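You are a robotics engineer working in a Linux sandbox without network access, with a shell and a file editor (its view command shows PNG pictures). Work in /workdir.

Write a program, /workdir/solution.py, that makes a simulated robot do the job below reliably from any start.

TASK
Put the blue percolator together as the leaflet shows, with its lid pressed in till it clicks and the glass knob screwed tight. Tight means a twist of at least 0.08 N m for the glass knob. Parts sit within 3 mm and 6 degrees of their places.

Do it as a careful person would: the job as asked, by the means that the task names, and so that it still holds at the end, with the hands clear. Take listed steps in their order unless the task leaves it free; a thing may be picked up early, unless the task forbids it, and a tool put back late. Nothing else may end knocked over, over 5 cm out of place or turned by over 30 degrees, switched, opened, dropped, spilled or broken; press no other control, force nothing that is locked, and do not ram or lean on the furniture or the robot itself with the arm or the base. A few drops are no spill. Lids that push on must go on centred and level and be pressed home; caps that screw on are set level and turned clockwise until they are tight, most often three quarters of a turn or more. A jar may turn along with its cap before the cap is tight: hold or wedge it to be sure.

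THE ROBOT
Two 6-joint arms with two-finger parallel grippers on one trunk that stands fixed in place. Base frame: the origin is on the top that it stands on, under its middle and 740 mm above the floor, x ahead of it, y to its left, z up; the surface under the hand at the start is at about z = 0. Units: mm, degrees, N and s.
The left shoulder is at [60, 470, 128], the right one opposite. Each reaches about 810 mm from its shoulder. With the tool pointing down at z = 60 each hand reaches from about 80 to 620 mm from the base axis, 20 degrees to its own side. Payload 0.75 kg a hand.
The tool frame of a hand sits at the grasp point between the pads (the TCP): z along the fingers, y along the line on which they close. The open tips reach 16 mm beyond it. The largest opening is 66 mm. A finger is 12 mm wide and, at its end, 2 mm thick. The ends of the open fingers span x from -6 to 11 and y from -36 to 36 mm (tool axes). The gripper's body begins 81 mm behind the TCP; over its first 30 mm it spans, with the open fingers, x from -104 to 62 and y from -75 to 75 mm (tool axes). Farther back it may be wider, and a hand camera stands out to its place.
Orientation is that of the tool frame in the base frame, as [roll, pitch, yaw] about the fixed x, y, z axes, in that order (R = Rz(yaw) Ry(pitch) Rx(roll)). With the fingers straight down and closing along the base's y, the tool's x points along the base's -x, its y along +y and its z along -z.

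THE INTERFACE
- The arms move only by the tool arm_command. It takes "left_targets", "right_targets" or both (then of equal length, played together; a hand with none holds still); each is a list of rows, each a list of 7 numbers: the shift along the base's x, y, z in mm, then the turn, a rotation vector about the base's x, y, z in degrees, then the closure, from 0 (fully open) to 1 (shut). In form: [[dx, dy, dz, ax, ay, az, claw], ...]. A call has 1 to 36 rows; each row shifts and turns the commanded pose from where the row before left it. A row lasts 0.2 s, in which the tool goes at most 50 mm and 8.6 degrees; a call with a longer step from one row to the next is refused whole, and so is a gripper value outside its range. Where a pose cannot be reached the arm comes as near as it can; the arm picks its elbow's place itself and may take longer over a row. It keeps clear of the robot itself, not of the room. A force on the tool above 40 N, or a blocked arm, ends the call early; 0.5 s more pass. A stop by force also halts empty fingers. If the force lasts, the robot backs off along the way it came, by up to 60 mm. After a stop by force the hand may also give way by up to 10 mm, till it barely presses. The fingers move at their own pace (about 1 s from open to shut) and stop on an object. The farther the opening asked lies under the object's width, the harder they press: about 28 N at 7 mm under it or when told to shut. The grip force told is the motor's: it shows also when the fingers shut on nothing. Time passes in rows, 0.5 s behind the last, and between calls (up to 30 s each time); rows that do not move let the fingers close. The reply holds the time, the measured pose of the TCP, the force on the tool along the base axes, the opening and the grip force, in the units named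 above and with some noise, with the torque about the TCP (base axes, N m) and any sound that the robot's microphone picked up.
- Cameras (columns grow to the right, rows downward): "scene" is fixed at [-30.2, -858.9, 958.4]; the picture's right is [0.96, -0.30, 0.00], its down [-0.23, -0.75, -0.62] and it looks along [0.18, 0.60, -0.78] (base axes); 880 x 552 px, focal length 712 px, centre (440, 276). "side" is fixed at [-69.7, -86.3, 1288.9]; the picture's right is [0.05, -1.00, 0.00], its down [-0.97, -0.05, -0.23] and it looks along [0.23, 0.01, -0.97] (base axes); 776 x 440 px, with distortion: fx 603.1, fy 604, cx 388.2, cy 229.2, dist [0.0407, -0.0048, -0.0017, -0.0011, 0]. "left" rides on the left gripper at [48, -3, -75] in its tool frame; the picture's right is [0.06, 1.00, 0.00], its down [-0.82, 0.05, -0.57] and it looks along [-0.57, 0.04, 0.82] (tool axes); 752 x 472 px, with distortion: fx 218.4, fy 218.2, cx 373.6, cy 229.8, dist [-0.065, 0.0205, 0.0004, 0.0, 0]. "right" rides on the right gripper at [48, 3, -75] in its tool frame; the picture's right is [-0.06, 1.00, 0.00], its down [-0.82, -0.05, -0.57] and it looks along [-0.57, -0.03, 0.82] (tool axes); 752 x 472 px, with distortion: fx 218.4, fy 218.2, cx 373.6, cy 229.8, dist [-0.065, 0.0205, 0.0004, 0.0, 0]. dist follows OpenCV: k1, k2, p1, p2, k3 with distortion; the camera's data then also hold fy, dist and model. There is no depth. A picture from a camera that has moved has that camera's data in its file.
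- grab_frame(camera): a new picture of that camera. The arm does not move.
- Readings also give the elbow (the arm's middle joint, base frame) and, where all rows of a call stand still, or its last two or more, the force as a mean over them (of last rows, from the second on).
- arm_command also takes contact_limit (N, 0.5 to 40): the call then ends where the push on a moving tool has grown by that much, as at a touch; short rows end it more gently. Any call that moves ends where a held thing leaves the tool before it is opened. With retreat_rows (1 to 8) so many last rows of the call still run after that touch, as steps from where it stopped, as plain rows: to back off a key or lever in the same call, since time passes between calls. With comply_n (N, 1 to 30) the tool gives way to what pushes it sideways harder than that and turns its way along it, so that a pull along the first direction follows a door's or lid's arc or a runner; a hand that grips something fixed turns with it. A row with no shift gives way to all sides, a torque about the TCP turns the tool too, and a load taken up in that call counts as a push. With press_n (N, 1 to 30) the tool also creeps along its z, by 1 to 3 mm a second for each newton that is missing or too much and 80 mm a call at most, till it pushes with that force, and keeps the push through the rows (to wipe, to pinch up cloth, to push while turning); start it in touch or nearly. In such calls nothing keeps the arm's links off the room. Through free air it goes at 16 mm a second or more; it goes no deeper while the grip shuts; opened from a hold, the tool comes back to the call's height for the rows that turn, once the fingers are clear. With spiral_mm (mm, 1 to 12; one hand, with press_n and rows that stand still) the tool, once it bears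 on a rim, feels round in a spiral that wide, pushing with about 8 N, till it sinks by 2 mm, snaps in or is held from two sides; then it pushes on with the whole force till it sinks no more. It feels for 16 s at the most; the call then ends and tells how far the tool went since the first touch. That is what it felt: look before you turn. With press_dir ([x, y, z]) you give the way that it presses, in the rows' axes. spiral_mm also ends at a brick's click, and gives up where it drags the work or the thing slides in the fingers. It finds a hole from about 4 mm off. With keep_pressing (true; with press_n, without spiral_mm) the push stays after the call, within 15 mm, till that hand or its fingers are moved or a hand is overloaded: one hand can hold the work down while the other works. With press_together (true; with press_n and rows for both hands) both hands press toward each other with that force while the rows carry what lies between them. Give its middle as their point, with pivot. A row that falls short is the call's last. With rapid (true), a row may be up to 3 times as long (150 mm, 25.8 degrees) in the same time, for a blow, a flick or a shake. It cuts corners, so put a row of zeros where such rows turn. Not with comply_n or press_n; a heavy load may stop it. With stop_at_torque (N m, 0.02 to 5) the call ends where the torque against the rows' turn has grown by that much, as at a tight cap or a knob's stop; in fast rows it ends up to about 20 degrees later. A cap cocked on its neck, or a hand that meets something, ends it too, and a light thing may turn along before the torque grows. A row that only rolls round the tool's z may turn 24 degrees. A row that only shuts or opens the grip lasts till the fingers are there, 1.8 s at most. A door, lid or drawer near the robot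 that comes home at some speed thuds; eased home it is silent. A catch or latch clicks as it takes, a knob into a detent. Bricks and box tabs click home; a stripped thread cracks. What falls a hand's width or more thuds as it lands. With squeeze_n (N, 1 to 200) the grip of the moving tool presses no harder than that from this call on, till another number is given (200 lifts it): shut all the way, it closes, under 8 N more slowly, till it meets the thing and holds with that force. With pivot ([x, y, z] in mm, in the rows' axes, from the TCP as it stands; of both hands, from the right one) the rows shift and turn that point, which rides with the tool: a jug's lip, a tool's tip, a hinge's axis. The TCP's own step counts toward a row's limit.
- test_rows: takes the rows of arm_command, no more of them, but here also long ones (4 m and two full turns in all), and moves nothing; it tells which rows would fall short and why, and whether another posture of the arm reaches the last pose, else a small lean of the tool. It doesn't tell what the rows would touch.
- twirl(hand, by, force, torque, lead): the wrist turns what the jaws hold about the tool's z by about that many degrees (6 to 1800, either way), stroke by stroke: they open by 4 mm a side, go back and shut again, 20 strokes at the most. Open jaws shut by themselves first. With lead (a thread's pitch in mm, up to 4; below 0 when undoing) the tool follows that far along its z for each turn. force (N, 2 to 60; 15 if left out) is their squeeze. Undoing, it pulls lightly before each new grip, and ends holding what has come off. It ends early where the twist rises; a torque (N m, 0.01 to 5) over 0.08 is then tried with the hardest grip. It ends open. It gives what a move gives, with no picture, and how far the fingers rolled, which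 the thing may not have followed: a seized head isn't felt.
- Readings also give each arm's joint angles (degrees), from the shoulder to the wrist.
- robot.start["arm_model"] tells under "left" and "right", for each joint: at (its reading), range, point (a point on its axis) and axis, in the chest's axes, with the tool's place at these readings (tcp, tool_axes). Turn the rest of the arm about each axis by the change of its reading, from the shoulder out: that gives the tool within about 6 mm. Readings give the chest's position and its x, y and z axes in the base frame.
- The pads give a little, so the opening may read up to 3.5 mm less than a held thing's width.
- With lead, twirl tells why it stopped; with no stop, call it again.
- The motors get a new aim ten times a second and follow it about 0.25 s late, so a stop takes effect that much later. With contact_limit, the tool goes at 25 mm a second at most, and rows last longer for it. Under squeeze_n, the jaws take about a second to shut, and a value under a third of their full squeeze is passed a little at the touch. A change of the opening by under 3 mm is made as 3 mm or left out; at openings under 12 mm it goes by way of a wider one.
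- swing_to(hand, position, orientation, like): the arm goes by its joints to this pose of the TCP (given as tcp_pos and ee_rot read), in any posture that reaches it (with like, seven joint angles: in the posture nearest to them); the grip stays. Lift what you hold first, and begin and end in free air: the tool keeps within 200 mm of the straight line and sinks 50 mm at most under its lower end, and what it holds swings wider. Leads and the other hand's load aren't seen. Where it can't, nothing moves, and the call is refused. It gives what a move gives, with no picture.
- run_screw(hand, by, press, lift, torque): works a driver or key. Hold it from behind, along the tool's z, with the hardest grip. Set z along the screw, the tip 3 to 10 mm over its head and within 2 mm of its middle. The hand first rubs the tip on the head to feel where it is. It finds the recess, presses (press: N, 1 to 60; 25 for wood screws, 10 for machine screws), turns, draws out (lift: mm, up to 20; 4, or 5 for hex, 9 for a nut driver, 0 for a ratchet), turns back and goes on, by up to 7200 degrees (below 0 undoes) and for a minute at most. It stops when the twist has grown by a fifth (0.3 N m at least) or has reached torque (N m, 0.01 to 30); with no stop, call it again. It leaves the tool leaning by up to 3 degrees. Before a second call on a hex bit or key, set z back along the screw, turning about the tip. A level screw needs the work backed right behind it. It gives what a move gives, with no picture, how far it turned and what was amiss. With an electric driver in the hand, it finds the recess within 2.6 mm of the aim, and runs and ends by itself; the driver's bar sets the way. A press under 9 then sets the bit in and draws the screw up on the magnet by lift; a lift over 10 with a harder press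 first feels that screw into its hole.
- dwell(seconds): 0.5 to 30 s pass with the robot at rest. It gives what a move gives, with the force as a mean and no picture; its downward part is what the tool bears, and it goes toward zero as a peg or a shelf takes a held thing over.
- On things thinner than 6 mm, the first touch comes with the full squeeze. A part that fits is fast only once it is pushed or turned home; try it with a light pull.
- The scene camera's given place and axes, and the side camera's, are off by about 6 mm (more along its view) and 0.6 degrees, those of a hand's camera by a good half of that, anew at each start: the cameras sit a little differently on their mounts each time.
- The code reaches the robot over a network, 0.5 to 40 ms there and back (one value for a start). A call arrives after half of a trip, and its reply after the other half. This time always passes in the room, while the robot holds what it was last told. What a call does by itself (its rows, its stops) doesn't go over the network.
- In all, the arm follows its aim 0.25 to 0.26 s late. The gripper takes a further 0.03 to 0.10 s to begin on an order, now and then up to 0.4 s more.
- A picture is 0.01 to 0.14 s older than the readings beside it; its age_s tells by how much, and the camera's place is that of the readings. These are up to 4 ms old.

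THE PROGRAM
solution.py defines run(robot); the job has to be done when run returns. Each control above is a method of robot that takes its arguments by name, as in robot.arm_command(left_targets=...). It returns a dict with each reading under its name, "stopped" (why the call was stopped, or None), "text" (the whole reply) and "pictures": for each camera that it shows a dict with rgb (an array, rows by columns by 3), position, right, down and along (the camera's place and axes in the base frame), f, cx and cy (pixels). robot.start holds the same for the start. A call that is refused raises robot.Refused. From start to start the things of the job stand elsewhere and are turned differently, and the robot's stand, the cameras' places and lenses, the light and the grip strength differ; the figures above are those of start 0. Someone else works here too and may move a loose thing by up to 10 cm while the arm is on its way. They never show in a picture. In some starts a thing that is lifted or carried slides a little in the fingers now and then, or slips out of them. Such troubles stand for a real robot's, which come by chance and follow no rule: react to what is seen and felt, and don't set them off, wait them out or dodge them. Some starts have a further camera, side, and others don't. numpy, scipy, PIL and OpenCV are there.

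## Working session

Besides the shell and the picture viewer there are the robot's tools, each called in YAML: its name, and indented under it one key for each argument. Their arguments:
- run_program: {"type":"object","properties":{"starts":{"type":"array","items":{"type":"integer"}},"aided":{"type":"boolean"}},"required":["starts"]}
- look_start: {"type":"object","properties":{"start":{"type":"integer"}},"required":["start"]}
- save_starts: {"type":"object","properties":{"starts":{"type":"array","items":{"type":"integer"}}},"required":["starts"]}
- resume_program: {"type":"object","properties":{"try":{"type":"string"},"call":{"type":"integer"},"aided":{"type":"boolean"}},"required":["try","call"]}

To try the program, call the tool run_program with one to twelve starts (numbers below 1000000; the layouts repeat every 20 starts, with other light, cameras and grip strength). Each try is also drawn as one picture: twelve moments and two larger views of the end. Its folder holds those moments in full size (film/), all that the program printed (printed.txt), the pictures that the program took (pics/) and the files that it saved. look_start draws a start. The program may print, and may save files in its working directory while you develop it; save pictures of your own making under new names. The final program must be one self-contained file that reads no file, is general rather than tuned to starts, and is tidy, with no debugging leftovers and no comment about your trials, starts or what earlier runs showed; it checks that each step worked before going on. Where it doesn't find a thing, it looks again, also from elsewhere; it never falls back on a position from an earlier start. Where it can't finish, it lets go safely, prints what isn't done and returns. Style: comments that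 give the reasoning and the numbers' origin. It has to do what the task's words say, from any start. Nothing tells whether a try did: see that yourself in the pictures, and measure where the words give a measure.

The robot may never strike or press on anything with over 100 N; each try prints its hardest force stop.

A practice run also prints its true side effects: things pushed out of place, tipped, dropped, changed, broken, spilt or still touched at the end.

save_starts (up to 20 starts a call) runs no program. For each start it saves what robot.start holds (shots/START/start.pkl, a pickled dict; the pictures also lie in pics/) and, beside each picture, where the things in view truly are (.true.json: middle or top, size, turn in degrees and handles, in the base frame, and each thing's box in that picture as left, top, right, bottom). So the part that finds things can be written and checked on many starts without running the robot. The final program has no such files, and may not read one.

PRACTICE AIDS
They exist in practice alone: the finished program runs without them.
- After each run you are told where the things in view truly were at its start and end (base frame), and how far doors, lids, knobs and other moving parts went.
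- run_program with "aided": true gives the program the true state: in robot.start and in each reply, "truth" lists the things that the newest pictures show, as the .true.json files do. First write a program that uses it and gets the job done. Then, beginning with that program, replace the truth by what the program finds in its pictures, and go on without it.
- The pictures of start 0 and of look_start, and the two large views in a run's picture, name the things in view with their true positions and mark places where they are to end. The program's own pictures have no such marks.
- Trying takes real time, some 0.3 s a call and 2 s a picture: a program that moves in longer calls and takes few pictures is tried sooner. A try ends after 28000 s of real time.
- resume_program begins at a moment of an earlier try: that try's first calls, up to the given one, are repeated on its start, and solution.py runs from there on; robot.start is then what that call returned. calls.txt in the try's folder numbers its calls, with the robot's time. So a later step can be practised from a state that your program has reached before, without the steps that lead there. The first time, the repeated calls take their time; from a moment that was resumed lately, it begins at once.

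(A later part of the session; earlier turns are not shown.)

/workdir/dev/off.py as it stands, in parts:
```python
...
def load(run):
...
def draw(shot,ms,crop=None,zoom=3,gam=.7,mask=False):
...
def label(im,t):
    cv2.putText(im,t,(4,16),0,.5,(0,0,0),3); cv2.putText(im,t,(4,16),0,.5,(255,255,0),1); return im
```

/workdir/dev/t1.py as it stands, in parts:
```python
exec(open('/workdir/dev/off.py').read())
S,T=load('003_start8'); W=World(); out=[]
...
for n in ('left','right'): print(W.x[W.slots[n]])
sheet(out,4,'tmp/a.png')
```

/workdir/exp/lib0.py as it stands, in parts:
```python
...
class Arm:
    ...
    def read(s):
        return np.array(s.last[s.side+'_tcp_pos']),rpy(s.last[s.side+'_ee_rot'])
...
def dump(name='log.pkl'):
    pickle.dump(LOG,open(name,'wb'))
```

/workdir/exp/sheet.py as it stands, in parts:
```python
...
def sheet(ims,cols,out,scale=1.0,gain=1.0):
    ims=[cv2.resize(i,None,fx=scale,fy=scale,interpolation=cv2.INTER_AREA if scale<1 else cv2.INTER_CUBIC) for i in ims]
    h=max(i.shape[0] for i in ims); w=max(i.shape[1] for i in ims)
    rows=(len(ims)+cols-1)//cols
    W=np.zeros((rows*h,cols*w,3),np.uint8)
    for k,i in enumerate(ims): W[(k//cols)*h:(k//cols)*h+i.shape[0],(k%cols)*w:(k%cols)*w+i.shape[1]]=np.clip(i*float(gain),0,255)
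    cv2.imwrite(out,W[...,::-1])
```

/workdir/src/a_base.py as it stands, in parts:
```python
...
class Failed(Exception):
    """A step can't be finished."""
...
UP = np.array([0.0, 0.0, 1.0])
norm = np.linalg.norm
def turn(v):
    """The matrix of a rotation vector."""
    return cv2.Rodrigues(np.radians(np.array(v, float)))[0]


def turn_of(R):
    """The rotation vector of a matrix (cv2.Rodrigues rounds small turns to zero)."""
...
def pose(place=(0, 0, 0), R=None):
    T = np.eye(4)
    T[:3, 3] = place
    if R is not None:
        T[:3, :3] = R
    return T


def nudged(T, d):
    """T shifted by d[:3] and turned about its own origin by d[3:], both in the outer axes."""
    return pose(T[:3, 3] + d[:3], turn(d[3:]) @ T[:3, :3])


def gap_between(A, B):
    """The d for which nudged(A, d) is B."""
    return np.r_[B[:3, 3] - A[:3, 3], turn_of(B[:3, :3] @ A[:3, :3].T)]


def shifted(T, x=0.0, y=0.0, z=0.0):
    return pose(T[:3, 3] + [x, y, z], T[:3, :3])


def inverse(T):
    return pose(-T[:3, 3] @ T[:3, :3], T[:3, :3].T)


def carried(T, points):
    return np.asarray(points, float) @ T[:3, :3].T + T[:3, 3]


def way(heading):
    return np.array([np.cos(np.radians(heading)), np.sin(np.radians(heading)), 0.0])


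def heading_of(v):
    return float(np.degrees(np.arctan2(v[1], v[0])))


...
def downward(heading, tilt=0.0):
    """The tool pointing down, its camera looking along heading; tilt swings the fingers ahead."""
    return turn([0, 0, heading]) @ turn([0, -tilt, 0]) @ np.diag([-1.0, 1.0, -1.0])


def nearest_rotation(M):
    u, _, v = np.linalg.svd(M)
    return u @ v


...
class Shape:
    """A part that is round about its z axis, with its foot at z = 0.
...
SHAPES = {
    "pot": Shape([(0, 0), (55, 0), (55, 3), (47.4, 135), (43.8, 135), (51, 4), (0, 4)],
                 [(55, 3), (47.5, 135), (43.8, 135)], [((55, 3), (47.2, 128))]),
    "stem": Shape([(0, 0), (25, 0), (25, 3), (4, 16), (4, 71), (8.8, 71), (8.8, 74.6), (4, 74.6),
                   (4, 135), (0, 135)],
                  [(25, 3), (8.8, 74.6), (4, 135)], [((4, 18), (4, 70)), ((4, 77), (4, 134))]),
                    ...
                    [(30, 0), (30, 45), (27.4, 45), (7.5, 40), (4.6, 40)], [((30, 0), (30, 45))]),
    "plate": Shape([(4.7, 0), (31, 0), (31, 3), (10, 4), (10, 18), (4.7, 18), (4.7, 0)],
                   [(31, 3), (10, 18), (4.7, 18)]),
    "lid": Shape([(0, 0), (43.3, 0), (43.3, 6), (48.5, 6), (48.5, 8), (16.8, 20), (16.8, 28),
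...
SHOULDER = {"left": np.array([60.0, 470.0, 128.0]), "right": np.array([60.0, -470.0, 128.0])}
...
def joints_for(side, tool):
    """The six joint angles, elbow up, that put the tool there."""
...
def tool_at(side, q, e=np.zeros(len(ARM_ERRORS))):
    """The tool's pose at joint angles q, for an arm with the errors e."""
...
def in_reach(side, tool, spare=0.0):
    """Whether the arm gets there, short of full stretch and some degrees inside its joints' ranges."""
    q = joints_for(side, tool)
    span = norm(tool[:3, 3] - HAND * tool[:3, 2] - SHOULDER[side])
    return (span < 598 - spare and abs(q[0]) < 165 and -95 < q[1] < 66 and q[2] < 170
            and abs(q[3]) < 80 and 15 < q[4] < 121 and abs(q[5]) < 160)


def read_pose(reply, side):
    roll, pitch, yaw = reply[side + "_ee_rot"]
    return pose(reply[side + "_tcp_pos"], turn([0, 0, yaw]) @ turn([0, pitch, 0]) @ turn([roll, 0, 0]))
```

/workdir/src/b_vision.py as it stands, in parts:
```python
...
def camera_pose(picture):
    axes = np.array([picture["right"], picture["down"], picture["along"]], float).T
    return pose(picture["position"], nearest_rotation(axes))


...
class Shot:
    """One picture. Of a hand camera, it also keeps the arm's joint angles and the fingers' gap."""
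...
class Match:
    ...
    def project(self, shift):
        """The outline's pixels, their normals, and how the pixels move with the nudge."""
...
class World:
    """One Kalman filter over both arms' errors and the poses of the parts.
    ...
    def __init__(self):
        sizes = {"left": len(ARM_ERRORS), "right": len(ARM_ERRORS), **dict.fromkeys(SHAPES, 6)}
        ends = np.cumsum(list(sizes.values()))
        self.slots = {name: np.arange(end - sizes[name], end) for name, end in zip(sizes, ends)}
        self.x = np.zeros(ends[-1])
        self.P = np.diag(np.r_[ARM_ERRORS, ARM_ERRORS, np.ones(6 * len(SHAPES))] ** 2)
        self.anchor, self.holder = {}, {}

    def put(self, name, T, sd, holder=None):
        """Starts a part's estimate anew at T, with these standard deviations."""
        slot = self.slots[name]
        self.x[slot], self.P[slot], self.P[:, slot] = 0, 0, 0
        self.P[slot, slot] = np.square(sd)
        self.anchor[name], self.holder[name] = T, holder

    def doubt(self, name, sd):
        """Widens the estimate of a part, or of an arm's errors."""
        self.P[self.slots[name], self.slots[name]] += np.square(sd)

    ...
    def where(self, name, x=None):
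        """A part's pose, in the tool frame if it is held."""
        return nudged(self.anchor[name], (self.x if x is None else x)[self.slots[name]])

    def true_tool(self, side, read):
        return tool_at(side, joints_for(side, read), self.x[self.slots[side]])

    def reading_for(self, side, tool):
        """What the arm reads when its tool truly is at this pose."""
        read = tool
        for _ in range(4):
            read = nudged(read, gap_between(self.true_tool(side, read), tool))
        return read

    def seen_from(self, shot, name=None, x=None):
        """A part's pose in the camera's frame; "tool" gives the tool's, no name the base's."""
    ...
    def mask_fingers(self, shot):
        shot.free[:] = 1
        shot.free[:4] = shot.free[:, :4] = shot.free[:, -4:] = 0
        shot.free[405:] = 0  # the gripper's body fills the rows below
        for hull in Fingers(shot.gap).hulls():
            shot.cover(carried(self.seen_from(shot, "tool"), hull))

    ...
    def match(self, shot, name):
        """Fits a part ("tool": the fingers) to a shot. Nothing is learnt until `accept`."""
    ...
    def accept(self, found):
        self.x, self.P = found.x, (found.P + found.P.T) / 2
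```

View /workdir/start0/pics/000_scene.png

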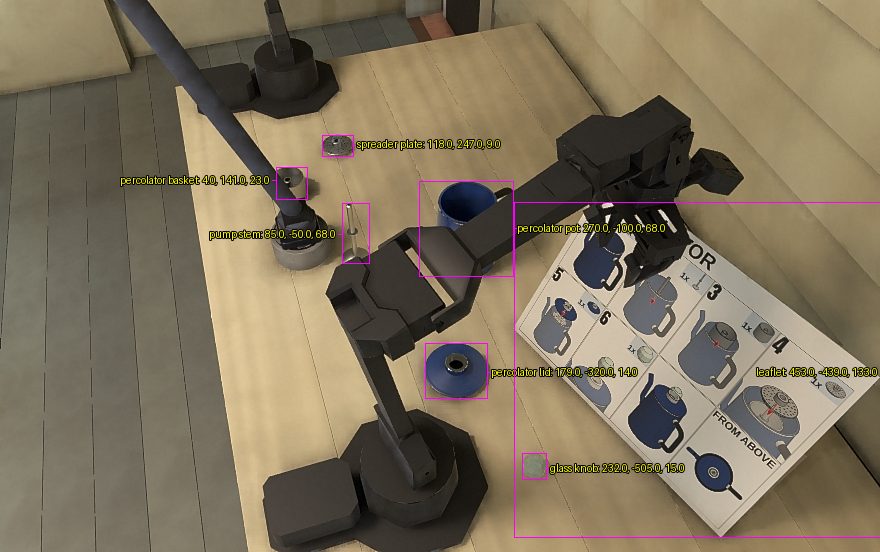

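```bash
cd /workdir && cat exp/sheet.py && cat exp/e1.py && python3 -c "
exec(open('dev/off.py').read())
S,T=load('003_start8')
for i,s in enumerate(S): print(i,s.tag,s.side, s.told[:3,3])
print(T)
"
```

```text
import pickle,sys,numpy as np,cv2
def sheet(ims,cols,out,scale=1.0,gain=1.0):
    ims=[cv2.resize(i,None,fx=scale,fy=scale,interpolation=cv2.INTER_AREA if scale<1 else cv2.INTER_CUBIC) for i in ims]
    h=max(i.shape[0] for i in ims); w=max(i.shape[1] for i in ims)
    rows=(len(ims)+cols-1)//cols
    W=np.zeros((rows*h,cols*w,3),np.uint8)
    for k,i in enumerate(ims): W[(k//cols)*h:(k//cols)*h+i.shape[0],(k%cols)*w:(k%cols)*w+i.shape[1]]=np.clip(i*float(gain),0,255)
    cv2.imwrite(out,W[...,::-1])
def run(robot):
    print(os.getcwd(), os.listdir('.'), sys.version)
    print([a for a in dir(robot) if not a.startswith('_')])
    print(robot.start.get('truth'))
    T={t['name']:np.array(t['centre']) for t in robot.start['truth']}
    L,R=Arm(robot,'left'),Arm(robot,'right')
    np.set_printoptions(precision=2,suppress=True)
    t0=time.time()
    e=L.move([250,300,220],down(-30)); print(e,time.time()-t0); print(L.last['text']); print(list(L.last), list(L.last['pictures']))
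    t0=time.time(); r=L.snap('first'); print(time.time()-t0, r['text'], list(r))
    for name,arm,zs in [('percolator basket',L,[170,100,65]),('spreader plate',L,[140,70,40]),('pump stem',L,[230,170]),('percolator lid',R,[140,80,50]),('glass knob',R,[120,70,50]),('percolator pot',R,[260,200,160])]:
        c=T[name]; h=head(arm.side,c)
        arm.move([*arm.p[:2],230]); arm.move([c[0],c[1],230],down(h))
        for z in zs:
            e=arm.move([c[0],c[1],z],down(h),hold=2); print(name,z,e,arm.last[arm.side+'_ft_force'],arm.last[arm.side+'_joint angles']); arm.snap(name)
        u=np.array([np.cos(np.radians(h)),np.sin(np.radians(h))])
        back=75 if 'pot' not in name else 100
        z=zs[-1]
        if 'basket' in name or 'spreader' in name or 'lid' in name:
            e=arm.move([*(c[:2]-u*back),z],down(h),hold=2); arm.snap(name+' back')
            e=arm.move([*(c[:2]-u*back),30],down(h,15),hold=2); arm.snap(name+' low')
        if 'stem' in name:
            e=arm.move([*(c[:2]-u*back+[40,0]),z],down(h),hold=2); arm.snap(name+' back')
            e=arm.move([*(c[:2]-u*60+[30,10]),70],down(h-20,15),hold=2); arm.snap(name+' low')
        if 'knob' in name:
            v=np.array([-u[1],u[0]])
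            e=arm.move([*(c[:2]-v*50),z],down(h+90),hold=2); arm.snap(name+' back')
            e=arm.move([*(c[:2]-v*50),28],down(h+90,30),hold=2); arm.snap(name+' low')
        if 'pot' in name:
            e=arm.move([*(c[:2]-u*110),170],down(h),hold=2); arm.snap(name+' back')
            e=arm.move([*(c[:2]-u*130),90],down(h,15),hold=2); arm.snap(name+' low')
            e=arm.move([*(c[:2]-u*130),190],down(h),hold=2)
            e=arm.move([*(c[:2]+u*45),190],down(h,-20),hold=2); arm.snap(name+' over')
    dump()
0 first left [205.8 324.7 298.2]
1 percolator basket left [216.1 184.8 246. ]
2 percolator basket left [215.2 186.  176.6]
3 percolator basket left [214.8 186.4 142.2]
4 percolator basket back left [177.9 251.6 136.2]
5 percolator basket low left [170.  267.6  87.5]
6 spreader plate left [326.7 322.6 215.5]
7 spreader plate left [327.2 323.3 145.7]
8 spreader plate left [326.8 323.1 116.5]
9 spreader plate back left [262.7 359.4 113.6]
10 spreader plate low left [245.7 367.9  89.2]
11 pump stem left [302.4 171.1 299.3]
12 pump stem left [303.4 169.9 244.4]
13 pump stem back left [297.9 226.6 238.3]
14 pump stem low left [303.  253.8 128.3]
15 percolator lid right [ 312.9 -370.5  215.5]
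16 percolator lid right [ 312.5 -370.6  156. ]
17 percolator lid right [ 313.2 -370.3  126.7]
18 percolator lid back right [ 244.7 -396.7  123.8]
19 percolator lid low right [ 227.3 -403.2   89.8]
20 glass knob right [ 186.  -487.9  196.3]
21 glass knob right [ 185.1 -488.2  146.4]
22 glass knob right [ 184.4 -488.3  127. ]
23 glass knob back right [ 211.8 -595.1  122.6]
24 glass knob low right [ 208.  -622.9   68.1]
25 percolator pot right [ 196.6 -212.6  332.5]
26 percolator pot right [ 196.8 -212.3  275.7]
27 percolator pot right [ 196.2 -212.7  237.2]
28 percolator pot back right [ 145.1 -307.3  245. ]
29 percolator pot low right [ 126.5 -342.6  149.7]
30 percolator pot over right [ 233.  -148.2  273.9]
{'pot': {'name': 'percolator pot', 'centre': [223.0, -169.0, 68.0], 'size': [197.0, 110.0, 135.0], 'yaw': -24.0, 'tilt': 0, 'foot_top_z': [0.0, 135.0]}, 'stem': {'name': 'pump stem', 'centre': [337.0, 134.0, 68.0], 'size': [50.0, 50.0, 135.0], 'yaw': 83.0, 'tilt': 0, 'foot_top_z': [0.0, 135.0]}, 'basket': {'name': 'percolator basket', 'centre': [242.0, 144.0, 23.0], 'size': [60.0, 60.0, 45.0], 'yaw': -80.0, 'tilt': 0, 'foot_top_z': [0.0, 45.0]}, 'plate': {'name': 'spreader plate', 'centre': [372.0, 302.0, 9.0], 'size': [62.0, 62.0, 18.0], 'yaw': 55.0, 'tilt': 0, 'foot_top_z': [0.0, 18.0]}, 'lid': {'name': 'percolator lid', 'centre': [361.0, -354.0, 14.0], 'size': [97.0, 97.0, 28.0], 'yaw': 100.0, 'tilt': 0, 'foot_top_z': [0.0, 28.0]}, 'knob': {'name': 'glass knob', 'centre': [234.0, -498.0, 15.0], 'size': [34.0, 34.0, 30.0], 'yaw': 166.0, 'tilt': 0, 'foot_top_z': [0.0, 30.0]}, 'leaflet': {'name': 'leaflet', 'centre': [608.0, -425.0, 133.0], 'size': [420.0, 193.0, 265.0], 'yaw': -86.0, 'tilt': 0, 'foot_top_z': [0.0, 265.0]}}
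```

```bash
cd /workdir && cat > dev/t2.py <<'EOF'
exec(open('/workdir/dev/off.py').read())
S,T=load('003_start8'); W=World(); out=[]
for n in SHAPES: W.put(n,pose([*T[n]['centre'][:2],0]),[10,10,.05,.02,.02,.01])
for rep in range(1):
  for i,s in enumerate(S):
    m=W.match(s,'tool'); 
    if m.share>.5 and i in(0,1,15,16): W.accept(m)
    W.mask_fingers(s)
    for n in SHAPES:
        if norm(W.seen_from(s,n)[:3,3])>380: continue
        m=W.match(s,n)
        if m.count>40 and m.share>.35: W.accept(m)
pickle.dump((W.x,W.P,W.anchor),open('tmp/w8.pkl','wb'))
for i,n in ((8,'plate'),(9,'plate'),(10,'plate'),(22,'knob'),(23,'knob'),(24,'knob'),(17,'lid'),(19,'lid'),(14,'stem')):
    s=S[i]; m=W.match(s,n); P=m.project(m.shift)[0]; c=(P.min(0)+P.max(0))/2; h=np.ptp(P,axis=0).max()/2+8
    out.append(label(draw(s,[],crop=(c[0]-h,c[1]-h,2*h,2*h),zoom=200/h)[::-1,::-1].copy(),'%d'%i))
sheet(out,3,'tmp/a.png')
EOF
python3 dev/t2.py
```

```text
(no output)
```

View /workdir/tmp/a.png

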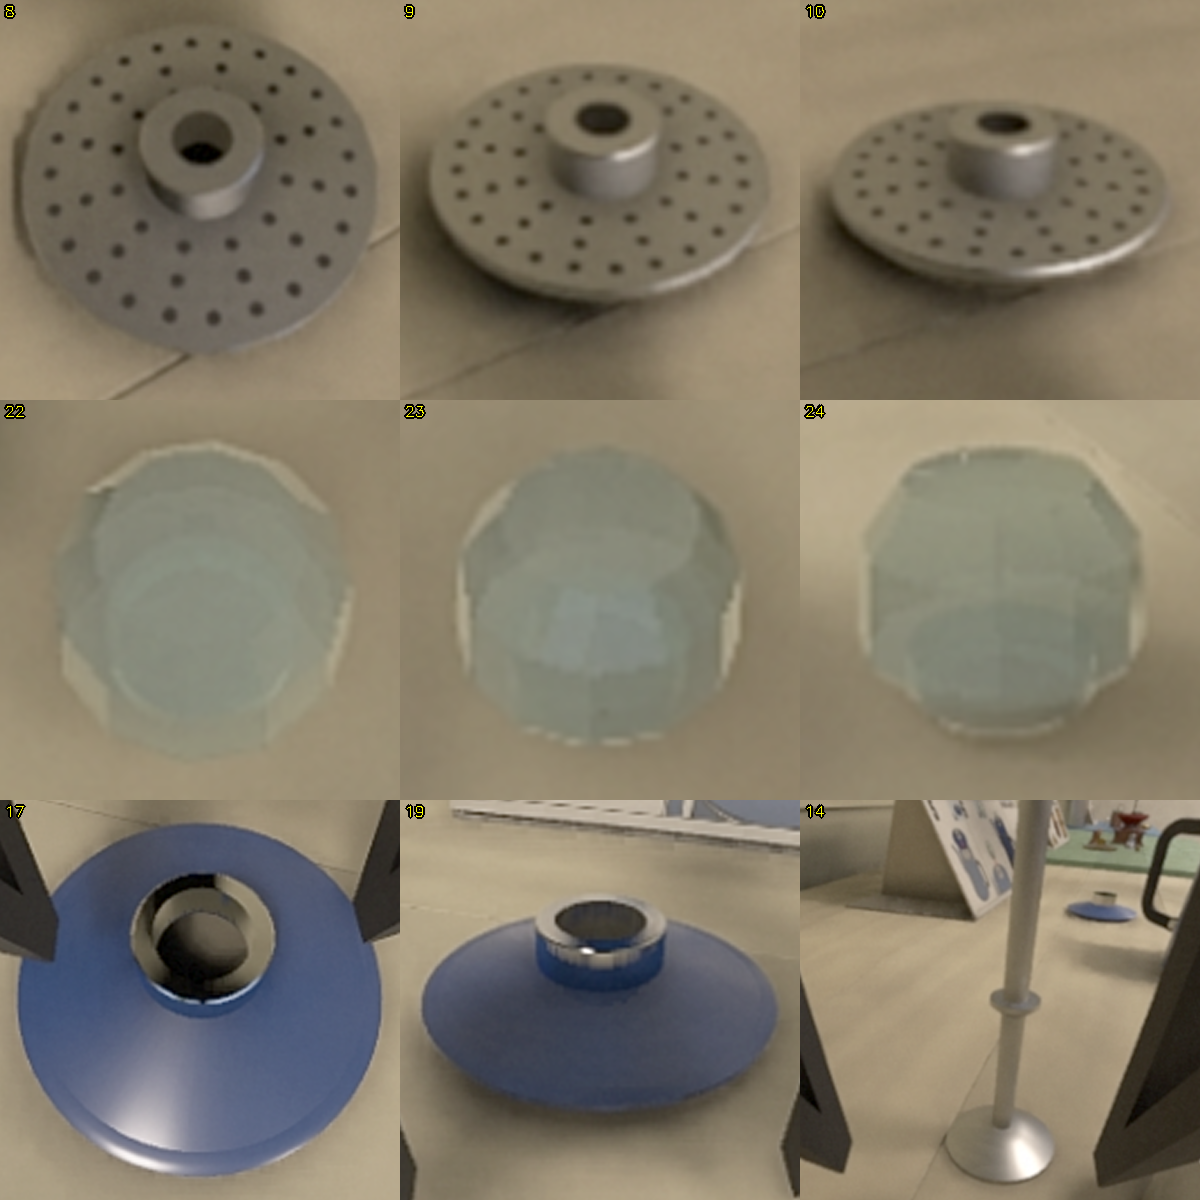

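```bash
cd /workdir && cat > dev/t3.py <<'EOF'
exec(open('/workdir/dev/off.py').read())
from scipy.optimize import minimize
S,T=load('003_start8'); W=World()
for n in SHAPES: W.put(n,pose([*T[n]['centre'][:2],0]),[10,10,.05,.02,.02,.01])
W.x,W.P,W.anchor=pickle.load(open('tmp/w8.pkl','rb'))
for s in S: W.mask_fingers(s)
W.P=W.P*4
def plate(p):
    R,z,zb,hr,br=p
    return Shape([(br,0),(R-4,0),(R-4,zb),(R,zb),(R,z),(hr,z),(hr,18),(br,18),(br,0)],[(R,z),(hr,18),(br,18),(hr,z)])
def score(n,idx):
    ms=[W.match(S[i],n) for i in idx]
    return [round(m.share,2) for m in ms],[round(m.surprise) for m in ms]
for z in (5,6,7,7.5,8,8.5,9):
  for R in (30.6,31):
    SHAPES['plate']=plate((R,z,z-2,10,4.7)); print(z,R,score('plate',(6,7,8,9,10)))
EOF
python3 dev/t3.py
```

```text
5 30.6 ([0.61, 0.48, 0.39, 0.43, 0.4], [1, 3, 1, 1, 2])
5 31 ([0.69, 0.56, 0.42, 0.41, 0.36], [1, 4, 1, 1, 2])
6 30.6 ([0.65, 0.59, 0.47, 0.47, 0.41], [1, 3, 2, 1, 2])
6 31 ([0.71, 0.63, 0.54, 0.5, 0.42], [0, 2, 1, 1, 1])
7 30.6 ([0.68, 0.66, 0.59, 0.54, 0.49], [0, 2, 1, 1, 1])
7 31 ([0.7, 0.65, 0.6, 0.61, 0.54], [0, 2, 1, 1, 0])
7.5 30.6 ([0.67, 0.67, 0.62, 0.58, 0.52], [0, 1, 0, 0, 0])
7.5 31 ([0.69, 0.64, 0.59, 0.62, 0.55], [0, 3, 3, 1, 0])
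8 30.6 ([0.67, 0.67, 0.63, 0.6, 0.56], [0, 1, 1, 1, 3])
8 31 ([0.66, 0.61, 0.56, 0.6, 0.53], [1, 3, 3, 3, 1])
8.5 30.6 ([0.66, 0.64, 0.62, 0.6, 0.54], [0, 1, 3, 3, 3])
8.5 31 ([0.64, 0.56, 0.5, 0.54, 0.47], [1, 2, 3, 4, 2])
9 30.6 ([0.64, 0.6, 0.57, 0.55, 0.46], [0, 1, 4, 4, 4])
9 31 ([0.61, 0.51, 0.46, 0.47, 0.37], [1, 1, 2, 3, 3])
```

```bash
cd /workdir && ls runs/007_start0 runs/007_start0/pics | head -50; cat runs/007_start0/pics/*0[1-3]*left*.json | head -c 1200; echo; head -c 1500 runs/007_start0/calls.txt; df -h /workdir | tail -1; python3 - <<'EOF'
import pickle,glob,json
import numpy as np
for s in range(20):
    T={}
    for f in glob.glob(f'/workdir/shots/{s}/pics/*.true.json'):
        d=json.load(open(f))
        for t in (d if isinstance(d,list) else d.get('things',[])): T[t['name'].split()[-1]]=t
    p=np.array(T['pot']['centre'][:2])
    print(s,'pot',p,T['pot']['yaw'],' '.join('%s(%d,%d)d%d'%(n,*T[n]['centre'][:2],np.linalg.norm(np.array(T[n]['centre'][:2])-p)) for n in ('stem','basket','plate','lid','knob','leaflet') if n in T))
EOF
```

```text
runs/007_start0:
calls.txt
film
film.png
log.pkl
pics
printed.txt
solution.py

runs/007_start0/pics:
000_left.json
000_left.png
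000_right.json
000_right.png
000_scene.json
000_scene.png
000_side.json
000_side.png
006_left.json
006_left.png
008_left.json
008_left.png
010_left.json
010_left.png
012_left.json
012_left.png
016_right.json
016_right.png
018_right.json
018_right.png
020_right.json
020_right.png
023_right.json
023_right.png
025_scene.json
025_scene.png
{"position": [128.8, 207.6, 416.7], "right": [0.4443, 0.8955, 0.0273], "down": [0.8588, -0.4343, 0.2716], "along": [0.2551, -0.0972, -0.962], "f": 218.4, "cx": 373.6, "cy": 229.8, "fy": 218.2, "dist": [-0.065, 0.0205, 0.0004, 0.0, 0], "model": "radial", "age_s": 0.056}{"position": [228.7, 158.5, 394.4], "right": [0.8327, 0.5538, -0.0007], "down": [0.4555, -0.6841, 0.5696], "along": [0.315, -0.4746, -0.8219], "f": 218.4, "cx": 373.6, "cy": 229.8, "fy": 218.2, "dist": [-0.065, 0.0205, 0.0004, 0.0, 0], "model": "radial", "age_s": 0.033}
1 1.0 s arm_command
2 2.3 s arm_command
3 3.6 s arm_command
4 5.1 s arm_command
5 5.1 s grab_frame
6 6.7 s arm_command
7 6.7 s grab_frame
8 8.2 s arm_command
9 8.2 s grab_frame
10 9.9 s arm_command
11 9.9 s grab_frame
12 12.1 s arm_command
13 13.4 s arm_command
14 13.4 s grab_frame
15 14.9 s arm_command
16 14.9 s grab_frame
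17 16.9 s arm_command
18 16.9 s grab_frame
19 18.6 s arm_command
20 18.6 s grab_frame
21 20.9 s arm_command
22 20.9 s grab_frame
/dev/vda        252G  2.2G   79G   3% /
0 pot [ 270. -100.] 17.0 stem(85,-50)d191 basket(4,141)d358 plate(118,247)d378 lid(179,-320)d238 knob(232,-505)d406 leaflet(453,-439)d385
1 pot [218.  18.] -13.0 stem(310,141)d153 basket(-4,146)d256 plate(431,187)d271 lid(47,-140)d232 knob(191,-487)d505 leaflet(398,-383)d439
2 pot [243.  73.] -130.0 stem(323,421)d357 basket(135,313)d263 plate(335,255)d203 lid(218,-280)d353 knob(321,-417)d496 leaflet(490,-453)d581
3 pot [257. 195.] 82.0 stem(147,-22)d243 basket(33,180)d224 plate(-84,251)d345 lid(217,-137)d334 knob(86,-115)d354 leaflet(469,-252)d494
4 pot [ 205. -159.] 16.0 stem(375,-122)d173 basket(285,358)d523 plate(491,231)d483 lid(332,-397)d269 knob(200,-427)d268 leaflet(596,-386)d452
5 pot [ 217. -224.] -23.0 stem(210,-53)d171 basket(117,188)d423 plate(470,175)d472 lid(357,-664)d461 knob(325,-439)d240 leaflet(614,-342)d414
6 pot [ 281. -113.] -101.0 stem(144,78)d235 basket(325,86)d203 plate(88,252)d412 lid(284,-434)d321 knob(261,-276)d164 leaflet(505,-477)d427
7 pot [237. -69.] 171.0 stem(285,125)d199 basket(274,253)d324 plate(294,385)d457 lid(280,-218)d155 knob(414,-372)d350 leaflet(684,-300)d503
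8 pot [ 223. -169.] -24.0 stem(337,134)d323 basket(242,144)d313 plate(372,302)d494 lid(361,-354)d230 knob(234,-498)d329 leaflet(608,-425)d462
9 pot [ 317. -129.] -90.0 stem(212,162)d309 basket(39,110)d366 plate(336,328)d457 lid(126,-183)d198 knob(333,-544)d415 leaflet(562,-371)d344
10 pot [257. -58.] 174.0 stem(61,-92)d198 basket(170,154)d229 plate(281,164)d223 lid(39,-307)d330 knob(200,-516)d461 leaflet(413,-463)d434
11 pot [ 174. -129.] 20.0 stem(188,73)d202 basket(74,205)d348 plate(215,330)d460 lid(226,-317)d195 knob(106,-318)d200 leaflet(458,-364)d368
12 pot [ 152. -122.] 162.0 stem(172,37)d160 basket(196,120)d245 plate(100,246)d371 lid(82,-295)d186 knob(336,-350)d292 leaflet(471,-459)d464
13 pot [  57. -263.] 173.0 stem(239,-82)d256 basket(145,-62)d219 plate(178,45)d330 lid(328,-304)d274 knob(302,-593)d411 leaflet(509,-462)d493
14 pot [ 152. -171.] 29.0 stem(373,-63)d245 basket(324,51)d280 plate(374,192)d425 lid(262,-418)d270 knob(210,-569)d402 leaflet(563,-414)d477
15 pot [ 227. -233.] -175.0 stem(301,-35)d211 basket(319,390)d629 plate(266,64)d299 lid(311,-442)d225 knob(177,-407)d181 leaflet(532,-471)d386
16 pot [ 293. -146.] -171.0 stem(265,138)d285 basket(198,20)d191 plate(340,236)d384 lid(308,-310)d164 knob(216,-429)d293 leaflet(574,-455)d417
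17 pot [241. -15.] -73.0 stem(418,225)d298 basket(289,308)d326 plate(312,197)d223 lid(270,-218)d205 knob(267,-498)d483 leaflet(604,-270)d443
18 pot [ 262. -173.] -160.0 stem(46,-147)d217 basket(319,152)d329 plate(288,11)d185 lid(221,-568)d397 knob(149,-349)d209 leaflet(540,-425)d375
19 pot [250. -69.] 128.0 stem(76,284)d393 basket(138,118)d217 plate(244,175)d244 lid(368,-348)d302 knob(78,-337)d318 leaflet(583,-351)d436
```

```bash
cd /workdir && cat > src/c_arm.py <<'EOF'
# ---------------------------------------------------------------- moving an arm

# Friction holds a joint until its aim leads it by about this many degrees (from the readings).
SLACK = np.array([0.2, 0.45, 0.45, 0.8, 0.3, 0.5])
OPEN = 66.0


class Arm:
    """Moves one tool to true poses, making up for the arm's errors and for its joints' friction."""

    def __init__(self, robot, side, world):
        self.robot, self.side, self.world = robot, side, world
        self.mounts = [inverse(read_pose(robot.start, side)) @ camera_pose(robot.start["pictures"][side])]
        self.take(robot.start)
        self.aim, self.claw = self.read, 1 - self.gap / OPEN
        self.ahead, self.behind = SLACK.copy(), -SLACK  # the lead at which each joint gives, either way

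    def take(self, reply):
        self.reply, self.read = reply, read_pose(reply, self.side)
        self.joints, self.gap = joints_for(self.side, self.read), reply[self.side + "_finger_gap"]

    @property
    def tool(self):
        """The tool's true pose, as far as it is known."""
        return self.world.true_tool(self.side, self.read)

    def call(self, control, **arguments):
        """Runs a control that moves the arm in its own way, so that the aim has to be guessed anew."""
        self.take(getattr(self.robot, control)(**arguments))
        self.aim = tool_at(self.side, self.joints + (self.ahead + self.behind) / 2)
        return self.reply

    def send(self, aims, pace=40.0):
        """Takes the aim through these poses, at pace mm a row. False if the arm was stopped."""
        rows, last = [], self.aim
        for aim in aims:
            step = gap_between(last, aim)
            count = int(max(norm(step[:3]) / pace, norm(step[3:]) / 8.4)) + 1
            rows += [[*map(float, step / count), float(self.claw)]] * count
            last = aim
        for first in range(0, len(rows), 36):
            aim = self.aim
            reply = self.call("arm_command", **{self.side + "_targets": rows[first:first + 36]})
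            if reply["stopped"]:
                return False
            for row in rows[first:first + 36]:
                aim = nudged(aim, np.array(row[:6]))
            self.aim = aim
        return True

    def grip(self, gap):
        """Sets the fingers; 0 shuts them on a part with the full 28 N."""
        self.claw = 1 - min(gap, OPEN) / OPEN
        self.send([self.aim] * 3)

    def drive(self, path, learn=True):
        """Runs through these joint angles, leading each joint by what its friction takes."""
        before, aims = self.joints, []
        lead = joints_for(self.side, self.aim) - before
        for last, q in zip([before] + path, path):
            lead = np.where(q - last > 0.02, self.ahead, np.where(q - last < -0.02, self.behind, lead))
            aims.append(tool_at(self.side, q + lead))
        if not self.send(aims):
            return False
        if learn:
            lead = joints_for(self.side, self.aim) - self.joints
            moved = self.joints - before if len(path) == 1 else path[-1] - path[-2]
            up, down = moved > 0.07, moved < -0.07
            self.ahead = np.select([up, down], [lead, lead + 1.7 * SLACK], np.maximum(self.ahead, lead))
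            self.behind = np.select([up, down], [lead - 1.7 * SLACK, lead], np.minimum(self.behind, lead))
        return True

    def joints_to(self, tool):
        return joints_for(self.side, self.world.reading_for(self.side, tool))

    def follow(self, tools):
        return self.drive([self.joints_to(tool) for tool in tools])

    def straight(self, goal):
        step = gap_between(self.tool, goal)
        count = int(norm(step[:3]) / 25) + 1
        return self.follow([nudged(self.tool, step * (k + 1) / count) for k in range(count)])

    def miss(self, goal, point):
        """From where this point of the tool is to where it should be."""
        return carried(goal, point) - carried(self.tool, point)

    def correct(self, goal, point, learn=True):
        """One step to the goal. Wrist joints that are nearly right stay; the others place the point."""
        q, errors = self.joints_to(goal), self.world.x[self.world.slots[self.side]]
        q[3:] = np.where(abs(q - self.joints) < 0.35, self.joints, q)[3:]
        place = [carried(tool_at(self.side, q + d, errors), point) for d in 0.1 * np.eye(4, 6, -1)]
        q[:3] += 0.1 * np.linalg.solve((place[1:] - place[0]).T, carried(goal, point) - place[0])
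        return self.drive([q], learn)

    def settle(self, goal, point, within):
        """Corrects until this point of the tool is that near its place in the goal."""
        for _ in range(10):
            if norm(self.miss(goal, point)) < within and norm(gap_between(self.tool, goal)[3:]) < 0.8 + within:
                return True
            if not self.correct(goal, point):
                break
        return False

    def lower(self, goal, point, step):
        """Sinks to the goal in steps; returns how far above it the tool was held up.

        The joints give 1 mm to 1.7 N, so a step that is blocked presses with a few newtons only.
        """
        stalls = 0
        while stalls < 2 and (left := -self.miss(goal, point)[2]) > 0.6:
            ahead, behind = self.ahead, self.behind
            moved = self.correct(shifted(goal, z=max(0.0, left - step)), point)
            if moved and left + self.miss(goal, point)[2] > 0.4 * min(step, left):
                stalls = 0
            else:
                stalls += 1
                self.ahead, self.behind = ahead, behind  # what held the joints wasn't their friction
        return -self.miss(goal, point)[2]

    def shoot(self):
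        """A picture of the hand's camera, taken at rest."""
        self.send([self.aim])
        picture = self.robot.grab_frame(camera=self.side)["pictures"][self.side]
        # Where the readings put the camera on the tool is noisy by 0.1 mm; the mean is not.
        self.mounts.append(inverse(self.read) @ camera_pose(picture))
        mean = np.mean(self.mounts, axis=0)
        return Shot(picture, self.side, pose(mean[:3, 3], nearest_rotation(mean[:3, :3])), self.gap)


EOF
cat > src/d_plan.py <<'EOF'
# ---------------------------------------------------------------- finding a way

TIP = np.array([4.5, 0.0, 16.5])  # the middle between the fingertips' ends, tool frame
PARK = {side: pose([300, place[1], 330], downward(0)) for side, place in SHOULDER.items()}


def hand_points(gap):
    """Points on the hand, tool frame: the fingers, the box that the task gives, the wrist."""
    fingers = [(x, side * (gap / 2 + y), z) for side in (1, -1) for x, y, z in
               [(0, 2, 16), (10, 2, 16), (-6, 3, 0), (12, 9, 0), (-13, 5, -20), (16, 18, -20),
                (-22, 7, -45), (22, 28, -40), (-27, 25, -65), (28, 30, -65)]]
    body = [(x, y, z) for x in np.linspace(-104, 62, 8) for y in np.linspace(-75, 75, 7)
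            for z in (-81, -125) if z == -81 or x in (-104, 62) or abs(y) == 75]
    wrist = [(*(45 * way(a)[:2]), z) for a in range(0, 360, 45) for z in (-160, -200, -235)]
    return np.array(fingers + body + wrist + [(60, -20, -62), (60, 20, -62)], float)


def part_points(name, T):
    """Points on a part that stands at T."""
    corners = [(r, z) for r, z in SHAPES[name].profile if r > 0.6 * SHAPES[name].radius]
    return carried(T, [(*(r * way(a)[:2]), z) for r, z in corners for a in range(0, 360, 30)])


class Room:
    """What is in the way: upright cylinders, rods, and the leaflet on its stand."""

    def __init__(self, world, but=()):
        # The camera mast and the arms' bases, measured in pictures.
        self.posts = [(0, 0, 50, 45), (0, 0, 35, 100)]
        for x, y, _ in SHOULDER.values():
            self.posts += [(x, y, 105, 20), (x, y, 60, 165), (x - 130, y, 75, 70)]
        self.rods = [(np.array([0, 0, 90.0]), np.array([-160, 0, 560.0]), 22)]
        self.leaflet = world.leaflet
        for name in world.anchor:
            if name in but or world.holder[name]:
                continue
            T, shape = world.where(name), SHAPES[name]
            if name == "stem":
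                self.rods.append((T[:3, 3], carried(T, UP * shape.height), 12))
            top = carried(T, UP * (16 if name == "stem" else shape.height))[2]
            self.posts.append((T[0, 3], T[1, 3], shape.radius, top))
            if name == "pot":  # handle and spout stand out to 98 mm; all round, while their side is unknown
                for heading in world.handles:
                    self.posts += [(*(T[:2, 3] + r * way(heading)[:2]), 14, top) for r in (66, 87)]

    def clearance(self, points):
        """The distance of each point from the nearest thing."""
        x, y, z = np.moveaxis(points, -1, 0)
        room = []
        for px, py, radius, top in self.posts:
            out, over = np.hypot(x - px, y - py) - radius, z - top
            room.append(np.where((out > 0) & (over > 0), np.hypot(out, over), np.maximum(out, over)))
        for a, b, radius in self.rods:
            along = np.clip((points - a) @ (b - a) / norm(b - a) ** 2, 0, 1)
            room.append(norm(points - a - along[..., None] * (b - a), axis=-1) - radius)
        if self.leaflet is not None:
            u, v, w = np.moveaxis(carried(inverse(self.leaflet), points), -1, 0)
            room.append(np.max([abs(u) - 210, 0.454 * w - 0.891 * (v + 96), w - 265,
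                                0.21 * w + 0.978 * (v - 96)], axis=0))
        return np.min(room, axis=0)

    def around(self, tools, points):
        """The least clearance of these points of the tool, at each of its poses."""
        return self.clearance(np.array([carried(T, points) for T in tools])).min(1)


def polar(side, tool):
    """A tool pose as bearing and distance from the shoulder, height, heading off the bearing, and the rest."""
    out = tool[:3, 3] - SHOULDER[side]
    bearing, heading = heading_of(out), heading_of(tool[:3, 1]) - 90
    return np.r_[bearing, norm(out[:2]), tool[2, 3], (heading - bearing + 180) % 360 - 180,
                 turn_of(turn([0, 0, -heading]) @ tool[:3, :3] @ downward(0))]


def from_polar(side, p):
    return pose([*(SHOULDER[side] + p[1] * way(p[0]))[:2], p[2]],
                turn([0, 0, p[0] + p[3]]) @ turn(p[4:]) @ downward(0))


def within_reach(side, p):
    """The pose p, drawn in or pushed out until the arm reaches it."""
    for change in range(0, 200, 8):
        tool = from_polar(side, p + np.eye(7)[1] * (-change if p[1] > 300 else change))
        if in_reach(side, tool):
            break
    return tool


def route(side, start, goal, room, points):
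    """The best of some ways up, round the shoulder and down: short, and 35 mm clear if it can be."""
    a, b = polar(side, start), polar(side, goal)
    far = max(norm(goal[:3, 3] - start[:3, 3]) / 30, abs(b[0] + b[3] - a[0] - a[3]) / 8, 1)
    low, ways = max(a[2], b[2]), []
    for height in [low] + [z for z in (130, 180, 230, 290, 340) if z > low + 20]:
        for bulge in (0, -70, 70, -140):
            steps = [a + np.eye(7)[2] * rise for rise in np.arange(30, height - a[2] + 15, 30)]
            for t in np.linspace(0, 1, int(far) + 2)[1:]:
                p = a + t * (b - a)
                steps.append(np.r_[p[0], p[1] + bulge * np.sin(np.pi * t), height, p[3:]])
            steps += [b + np.eye(7)[2] * rise for rise in np.arange(30, height - b[2] - 15, 30)[::-1]]
            tools = [within_reach(side, p) for p in steps] + [goal]
            clear = room.around(tools, points)
            length = norm(np.diff([T[:3, 3] for T in [start] + tools], axis=0), axis=1).sum()
            ways.append((length + (np.maximum(0, 35 - clear) ** 2).sum(), clear.min(), tools))
            if clear.min() > 35:
                break
        if clear.min() > 35:
            break
    _, least, tools = min(ways, key=lambda w: w[0])
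    if least < min(0, room.around([start, goal], points).min()) - 3:
        raise Failed("no clear way for the %s hand" % side)
    return tools


EOF
python3 - <<'EOF'
import re
s=open('/workdir/src/b_vision.py').read()
s=s.replace('''        self.anchor, self.holder = {}, {}

    def put(self, name, T, sd, holder=None):
        """Starts a part's estimate anew at T, with these standard deviations."""
        slot = self.slots[name]
        self.x[slot], self.P[slot], self.P[:, slot] = 0, 0, 0
        self.P[slot, slot] = np.square(sd)
''','''        self.anchor, self.holder = {}, {}
        self.leaflet, self.handles = None, range(0, 360, 20)

    def put(self, name, T, sd, holder=None, on=None):
        """Starts a part's estimate anew at T; if it is on another part, it shares that one's errors."""
        slot = self.slots[name]
        self.x[slot], self.P[slot], self.P[:, slot] = 0, 0, 0
        if on:
            self.P[slot] = self.P[self.slots[on]]
            self.P[:, slot] = self.P[:, self.slots[on]]
        self.P[slot, slot] += np.square(sd)
''')
open('/workdir/src/b_vision.py','w').write(s)
s=open('/workdir/src/a_base.py').read()
s=s.replace('''    "plate": Shape([(4.7, 0), (31, 0), (31, 3), (10, 4), (10, 18), (4.7, 18), (4.7, 0)],
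                   [(31, 3), (10, 18), (4.7, 18)]),''','''    "plate": Shape([(4.7, 0), (27, 0), (27, 6), (30.8, 6), (30.8, 7.6), (10, 7.6), (10, 18), (4.7, 18),
                    (4.7, 0)],
                   [(30.8, 7.6), (10, 7.6), (10, 18), (4.7, 18)]),''')
open('/workdir/src/a_base.py','w').write(s)
EOF
cat > dev/hooks.py <<'EOF'

# ======== development hooks (not part of the final program)
import pickle, time, os
np.set_printoptions(precision=2,suppress=True,linewidth=200)
NAMES={'percolator pot':'pot','pump stem':'stem','percolator basket':'basket','spreader plate':'plate','percolator lid':'lid','glass knob':'knob','leaflet':'leaflet'}
class Spy:
    def __init__(s,robot):
        s.r=robot; s.start=robot.start; s.Refused=robot.Refused; s.n=0; s.truth={}; s.calls=[]; s.shots=[]; s.note(robot.start)
    def note(s,r):
        for t in r.get('truth') or []:
            if t['name'] in NAMES: s.truth[NAMES[t['name']]]=t
    def __getattr__(s,name):
        f=getattr(s.r,name)
        def g(**kw):
            r=f(**kw); s.n+=1; s.note(r)
            s.calls.append((s.n,name,kw,{k:v for k,v in r.items() if k!='pictures'}))
            if name!='grab_frame':
                extra=[l for l in r['text'].split('\n') if not l.startswith(('t:','left_','right_','chest'))]
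                if r.get('stopped') or extra: print('   [%d %s]'%(s.n,name),r.get('stopped'),' | '.join(extra)[:400])
            return r
        return g
def dev_world(world,spy,sd=10):
    for n in SHAPES:
        if n in spy.truth: world.put(n,pose([*spy.truth[n]['centre'][:2],0]),[sd,sd,.05,.02,.02,.01])
    if 'leaflet' in spy.truth:
        t=spy.truth['leaflet']; world.leaflet=pose([*t['centre'][:2],0],turn([0,0,t['yaw']]))
    world.handles=[spy.truth['pot']['yaw'],spy.truth['pot']['yaw']+180]
EOF
cat > exp/e5.py <<'EOF'
def run(robot):
    spy=Spy(robot); W=World(); dev_world(W,spy)
    a=Arm(spy,'right',W); print(list(robot.start))
    rng=np.random.default_rng(1)
    for k in range(8):
        p=np.array([rng.uniform(0,50),rng.uniform(250,450),rng.uniform(200,290),rng.uniform(-60,60),0,0,0])
        g=from_polar('right',p); t0=time.time()
        path=route('right',a.tool,g,Room(W),hand_points(66)); t1=time.time()-t0
        a.follow(path); e=[a.miss(g,TIP)]
        for i in range(6):
            a.correct(g,TIP); e.append(a.miss(g,TIP))
        print('route %.2fs %d'%(t1,len(path)),np.array([norm(x) for x in e]),gap_between(a.tool,g)[3:],a.ahead,a.behind)
        g2=shifted(g,z=-30); e=[]
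        for i in range(10):
            gi=shifted(g,z=-3*(i+1)); a.correct(gi,TIP); e.append(a.miss(gi,TIP))
        print('   down xy',norm(np.array(e)[:,:2],axis=1),'z',np.array(e)[:,2])
    pickle.dump(spy.calls,open('calls.pkl','wb'))
EOF
cat > build.sh <<'EOF'
#!/bin/sh
# build.sh            -> final program;  build.sh FILE -> with dev hooks and an experiment
cd /workdir
if [ -z "$1" ]; then cat src/*.py > solution.py; else cat src/*.py dev/hooks.py "$@" > solution.py; fi
python3 -m py_compile solution.py && wc -l solution.py
EOF
chmod +x build.sh; ./build.sh exp/e5.py
```

```text
823 solution.py
```

run_program:
  starts: [8]
  aided: true

```text
start 8: the program ran to its end; ended at 115 s after 136 calls; force stops 0; side effects: none; picture: runs/008_start8/film.png
truly, at the start (base frame, mm): percolator pot middle [223.0, -169.0, 68.0], turned -24.0 degrees; pump stem middle [337.0, 134.0, 68.0], turned 83.0 degrees; percolator basket middle [242.0, 144.0, 23.0], turned -80.0 degrees; spreader plate middle [372.0, 302.0, 9.0], turned 55.0 degrees; percolator lid middle [361.0, -354.0, 14.0], turned 100.0 degrees; glass knob middle [234.0, -498.0, 15.0], turned 166.0 degrees; leaflet middle [608.0, -425.0, 133.0], turned -86.0 degrees
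truly, at the end (base frame, mm): percolator pot middle [223.0, -169.0, 68.0], turned -24.0 degrees; pump stem middle [337.0, 134.0, 68.0], turned 83.0 degrees; percolator basket middle [242.0, 144.0, 23.0], turned -80.0 degrees; spreader plate middle [372.0, 302.0, 9.0], turned 55.0 degrees; percolator lid middle [361.0, -354.0, 14.0], turned 100.0 degrees; glass knob middle [234.0, -498.0, 15.0], turned 166.0 degrees; leaflet middle [608.0, -425.0, 133.0], turned -86.0 degrees
0.0]
   [114 arm_command] None right joints allow a turn about the tool's z of: [140.0, -200.0]
   [115 arm_command] None right joints allow a turn about the tool's z of: [150.0, -200.0]
   [116 arm_command] None right joints allow a turn about the tool's z of: [150.0, -200.0]
   [117 arm_command] None right joints allow a turn about the tool's z of: [140.0, -200.0]
   [118 arm_command] None right joints allow a turn about the tool's z of: [140.0, -200.0]
   [119 arm_command] None right joints allow a turn about the tool's z of: [140.0, -200.0]
   down xy [4.58 3.54 4.91 5.39 5.05 4.45 4.51 3.88 2.91 3.1 ] z [ 0.65  0.95 -2.32  0.05 -0.33  1.33  0.36 -2.05  1.08  0.82]
   [120 arm_command] None right joints allow a turn about the tool's z of: [120.0, -220.0]
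   [121 arm_command] None right joints allow a turn about the tool's z of: [120.0, -220.0]
   [122 arm_command] None right joints allow a turn about the tool's z of: [120.0, -220.0]
   [123 arm_command] None right joints allow a turn about the tool's z of: [120.0, -220.0]
   [124 arm_command] None right joints allow a turn about the tool's z of: [120.0, -220.0]
   [125 arm_command] None right joints allow a turn about the tool's z of: [120.0, -220.0]
   [126 arm_command] None right joints allow a turn about the tool's z of: [130.0, -220.0]
route 0.00s 12 [3.24 0.98 3.62 3.71 4.23 5.54 1.8 ] [-1.1  -0.28 -0.46] [ 0.33 -0.66  0.46  0.3  -0.03  0.61] [-0.01 -1.48 -0.3  -1.06 -0.55 -0.24]
   [127 arm_command] None right joints allow a turn about the tool's z of: [120.0, -220.0]
   [128 arm_command] None right joints allow a turn about the tool's z of: [130.0, -220.0]
   [129 arm_command] None right joints allow a turn about the tool's z of: [120.0, -220.0]
   [130 arm_command] None right joints allow a turn about the tool's z of: [130.0, -220.0]
   [131 arm_command] None right joints allow a turn about the tool's z of: [130.0, -220.0]
   [132 arm_command] None right joints allow a turn about the tool's z of: [120.0, -220.0]
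   [133 arm_command] None right joints allow a turn about the tool's z of: [130.0, -220.0]
   [134 arm_command] None right joints allow a turn about the tool's z of: [120.0, -220.0]
   [135 arm_command] None right joints allow a turn about the tool's z of: [130.0, -220.0]
   [136 arm_command] None right joints allow a turn about the tool's z of: [130.0, -220.0]
   down xy [2.36 2.83 3.69 5.2  4.73 3.98 4.38 3.79 4.22 3.93] z [ 1.81 -0.09 -0.3  -0.54 -0.   -0.79 -1.    0.17  0.01 -0.02]
```

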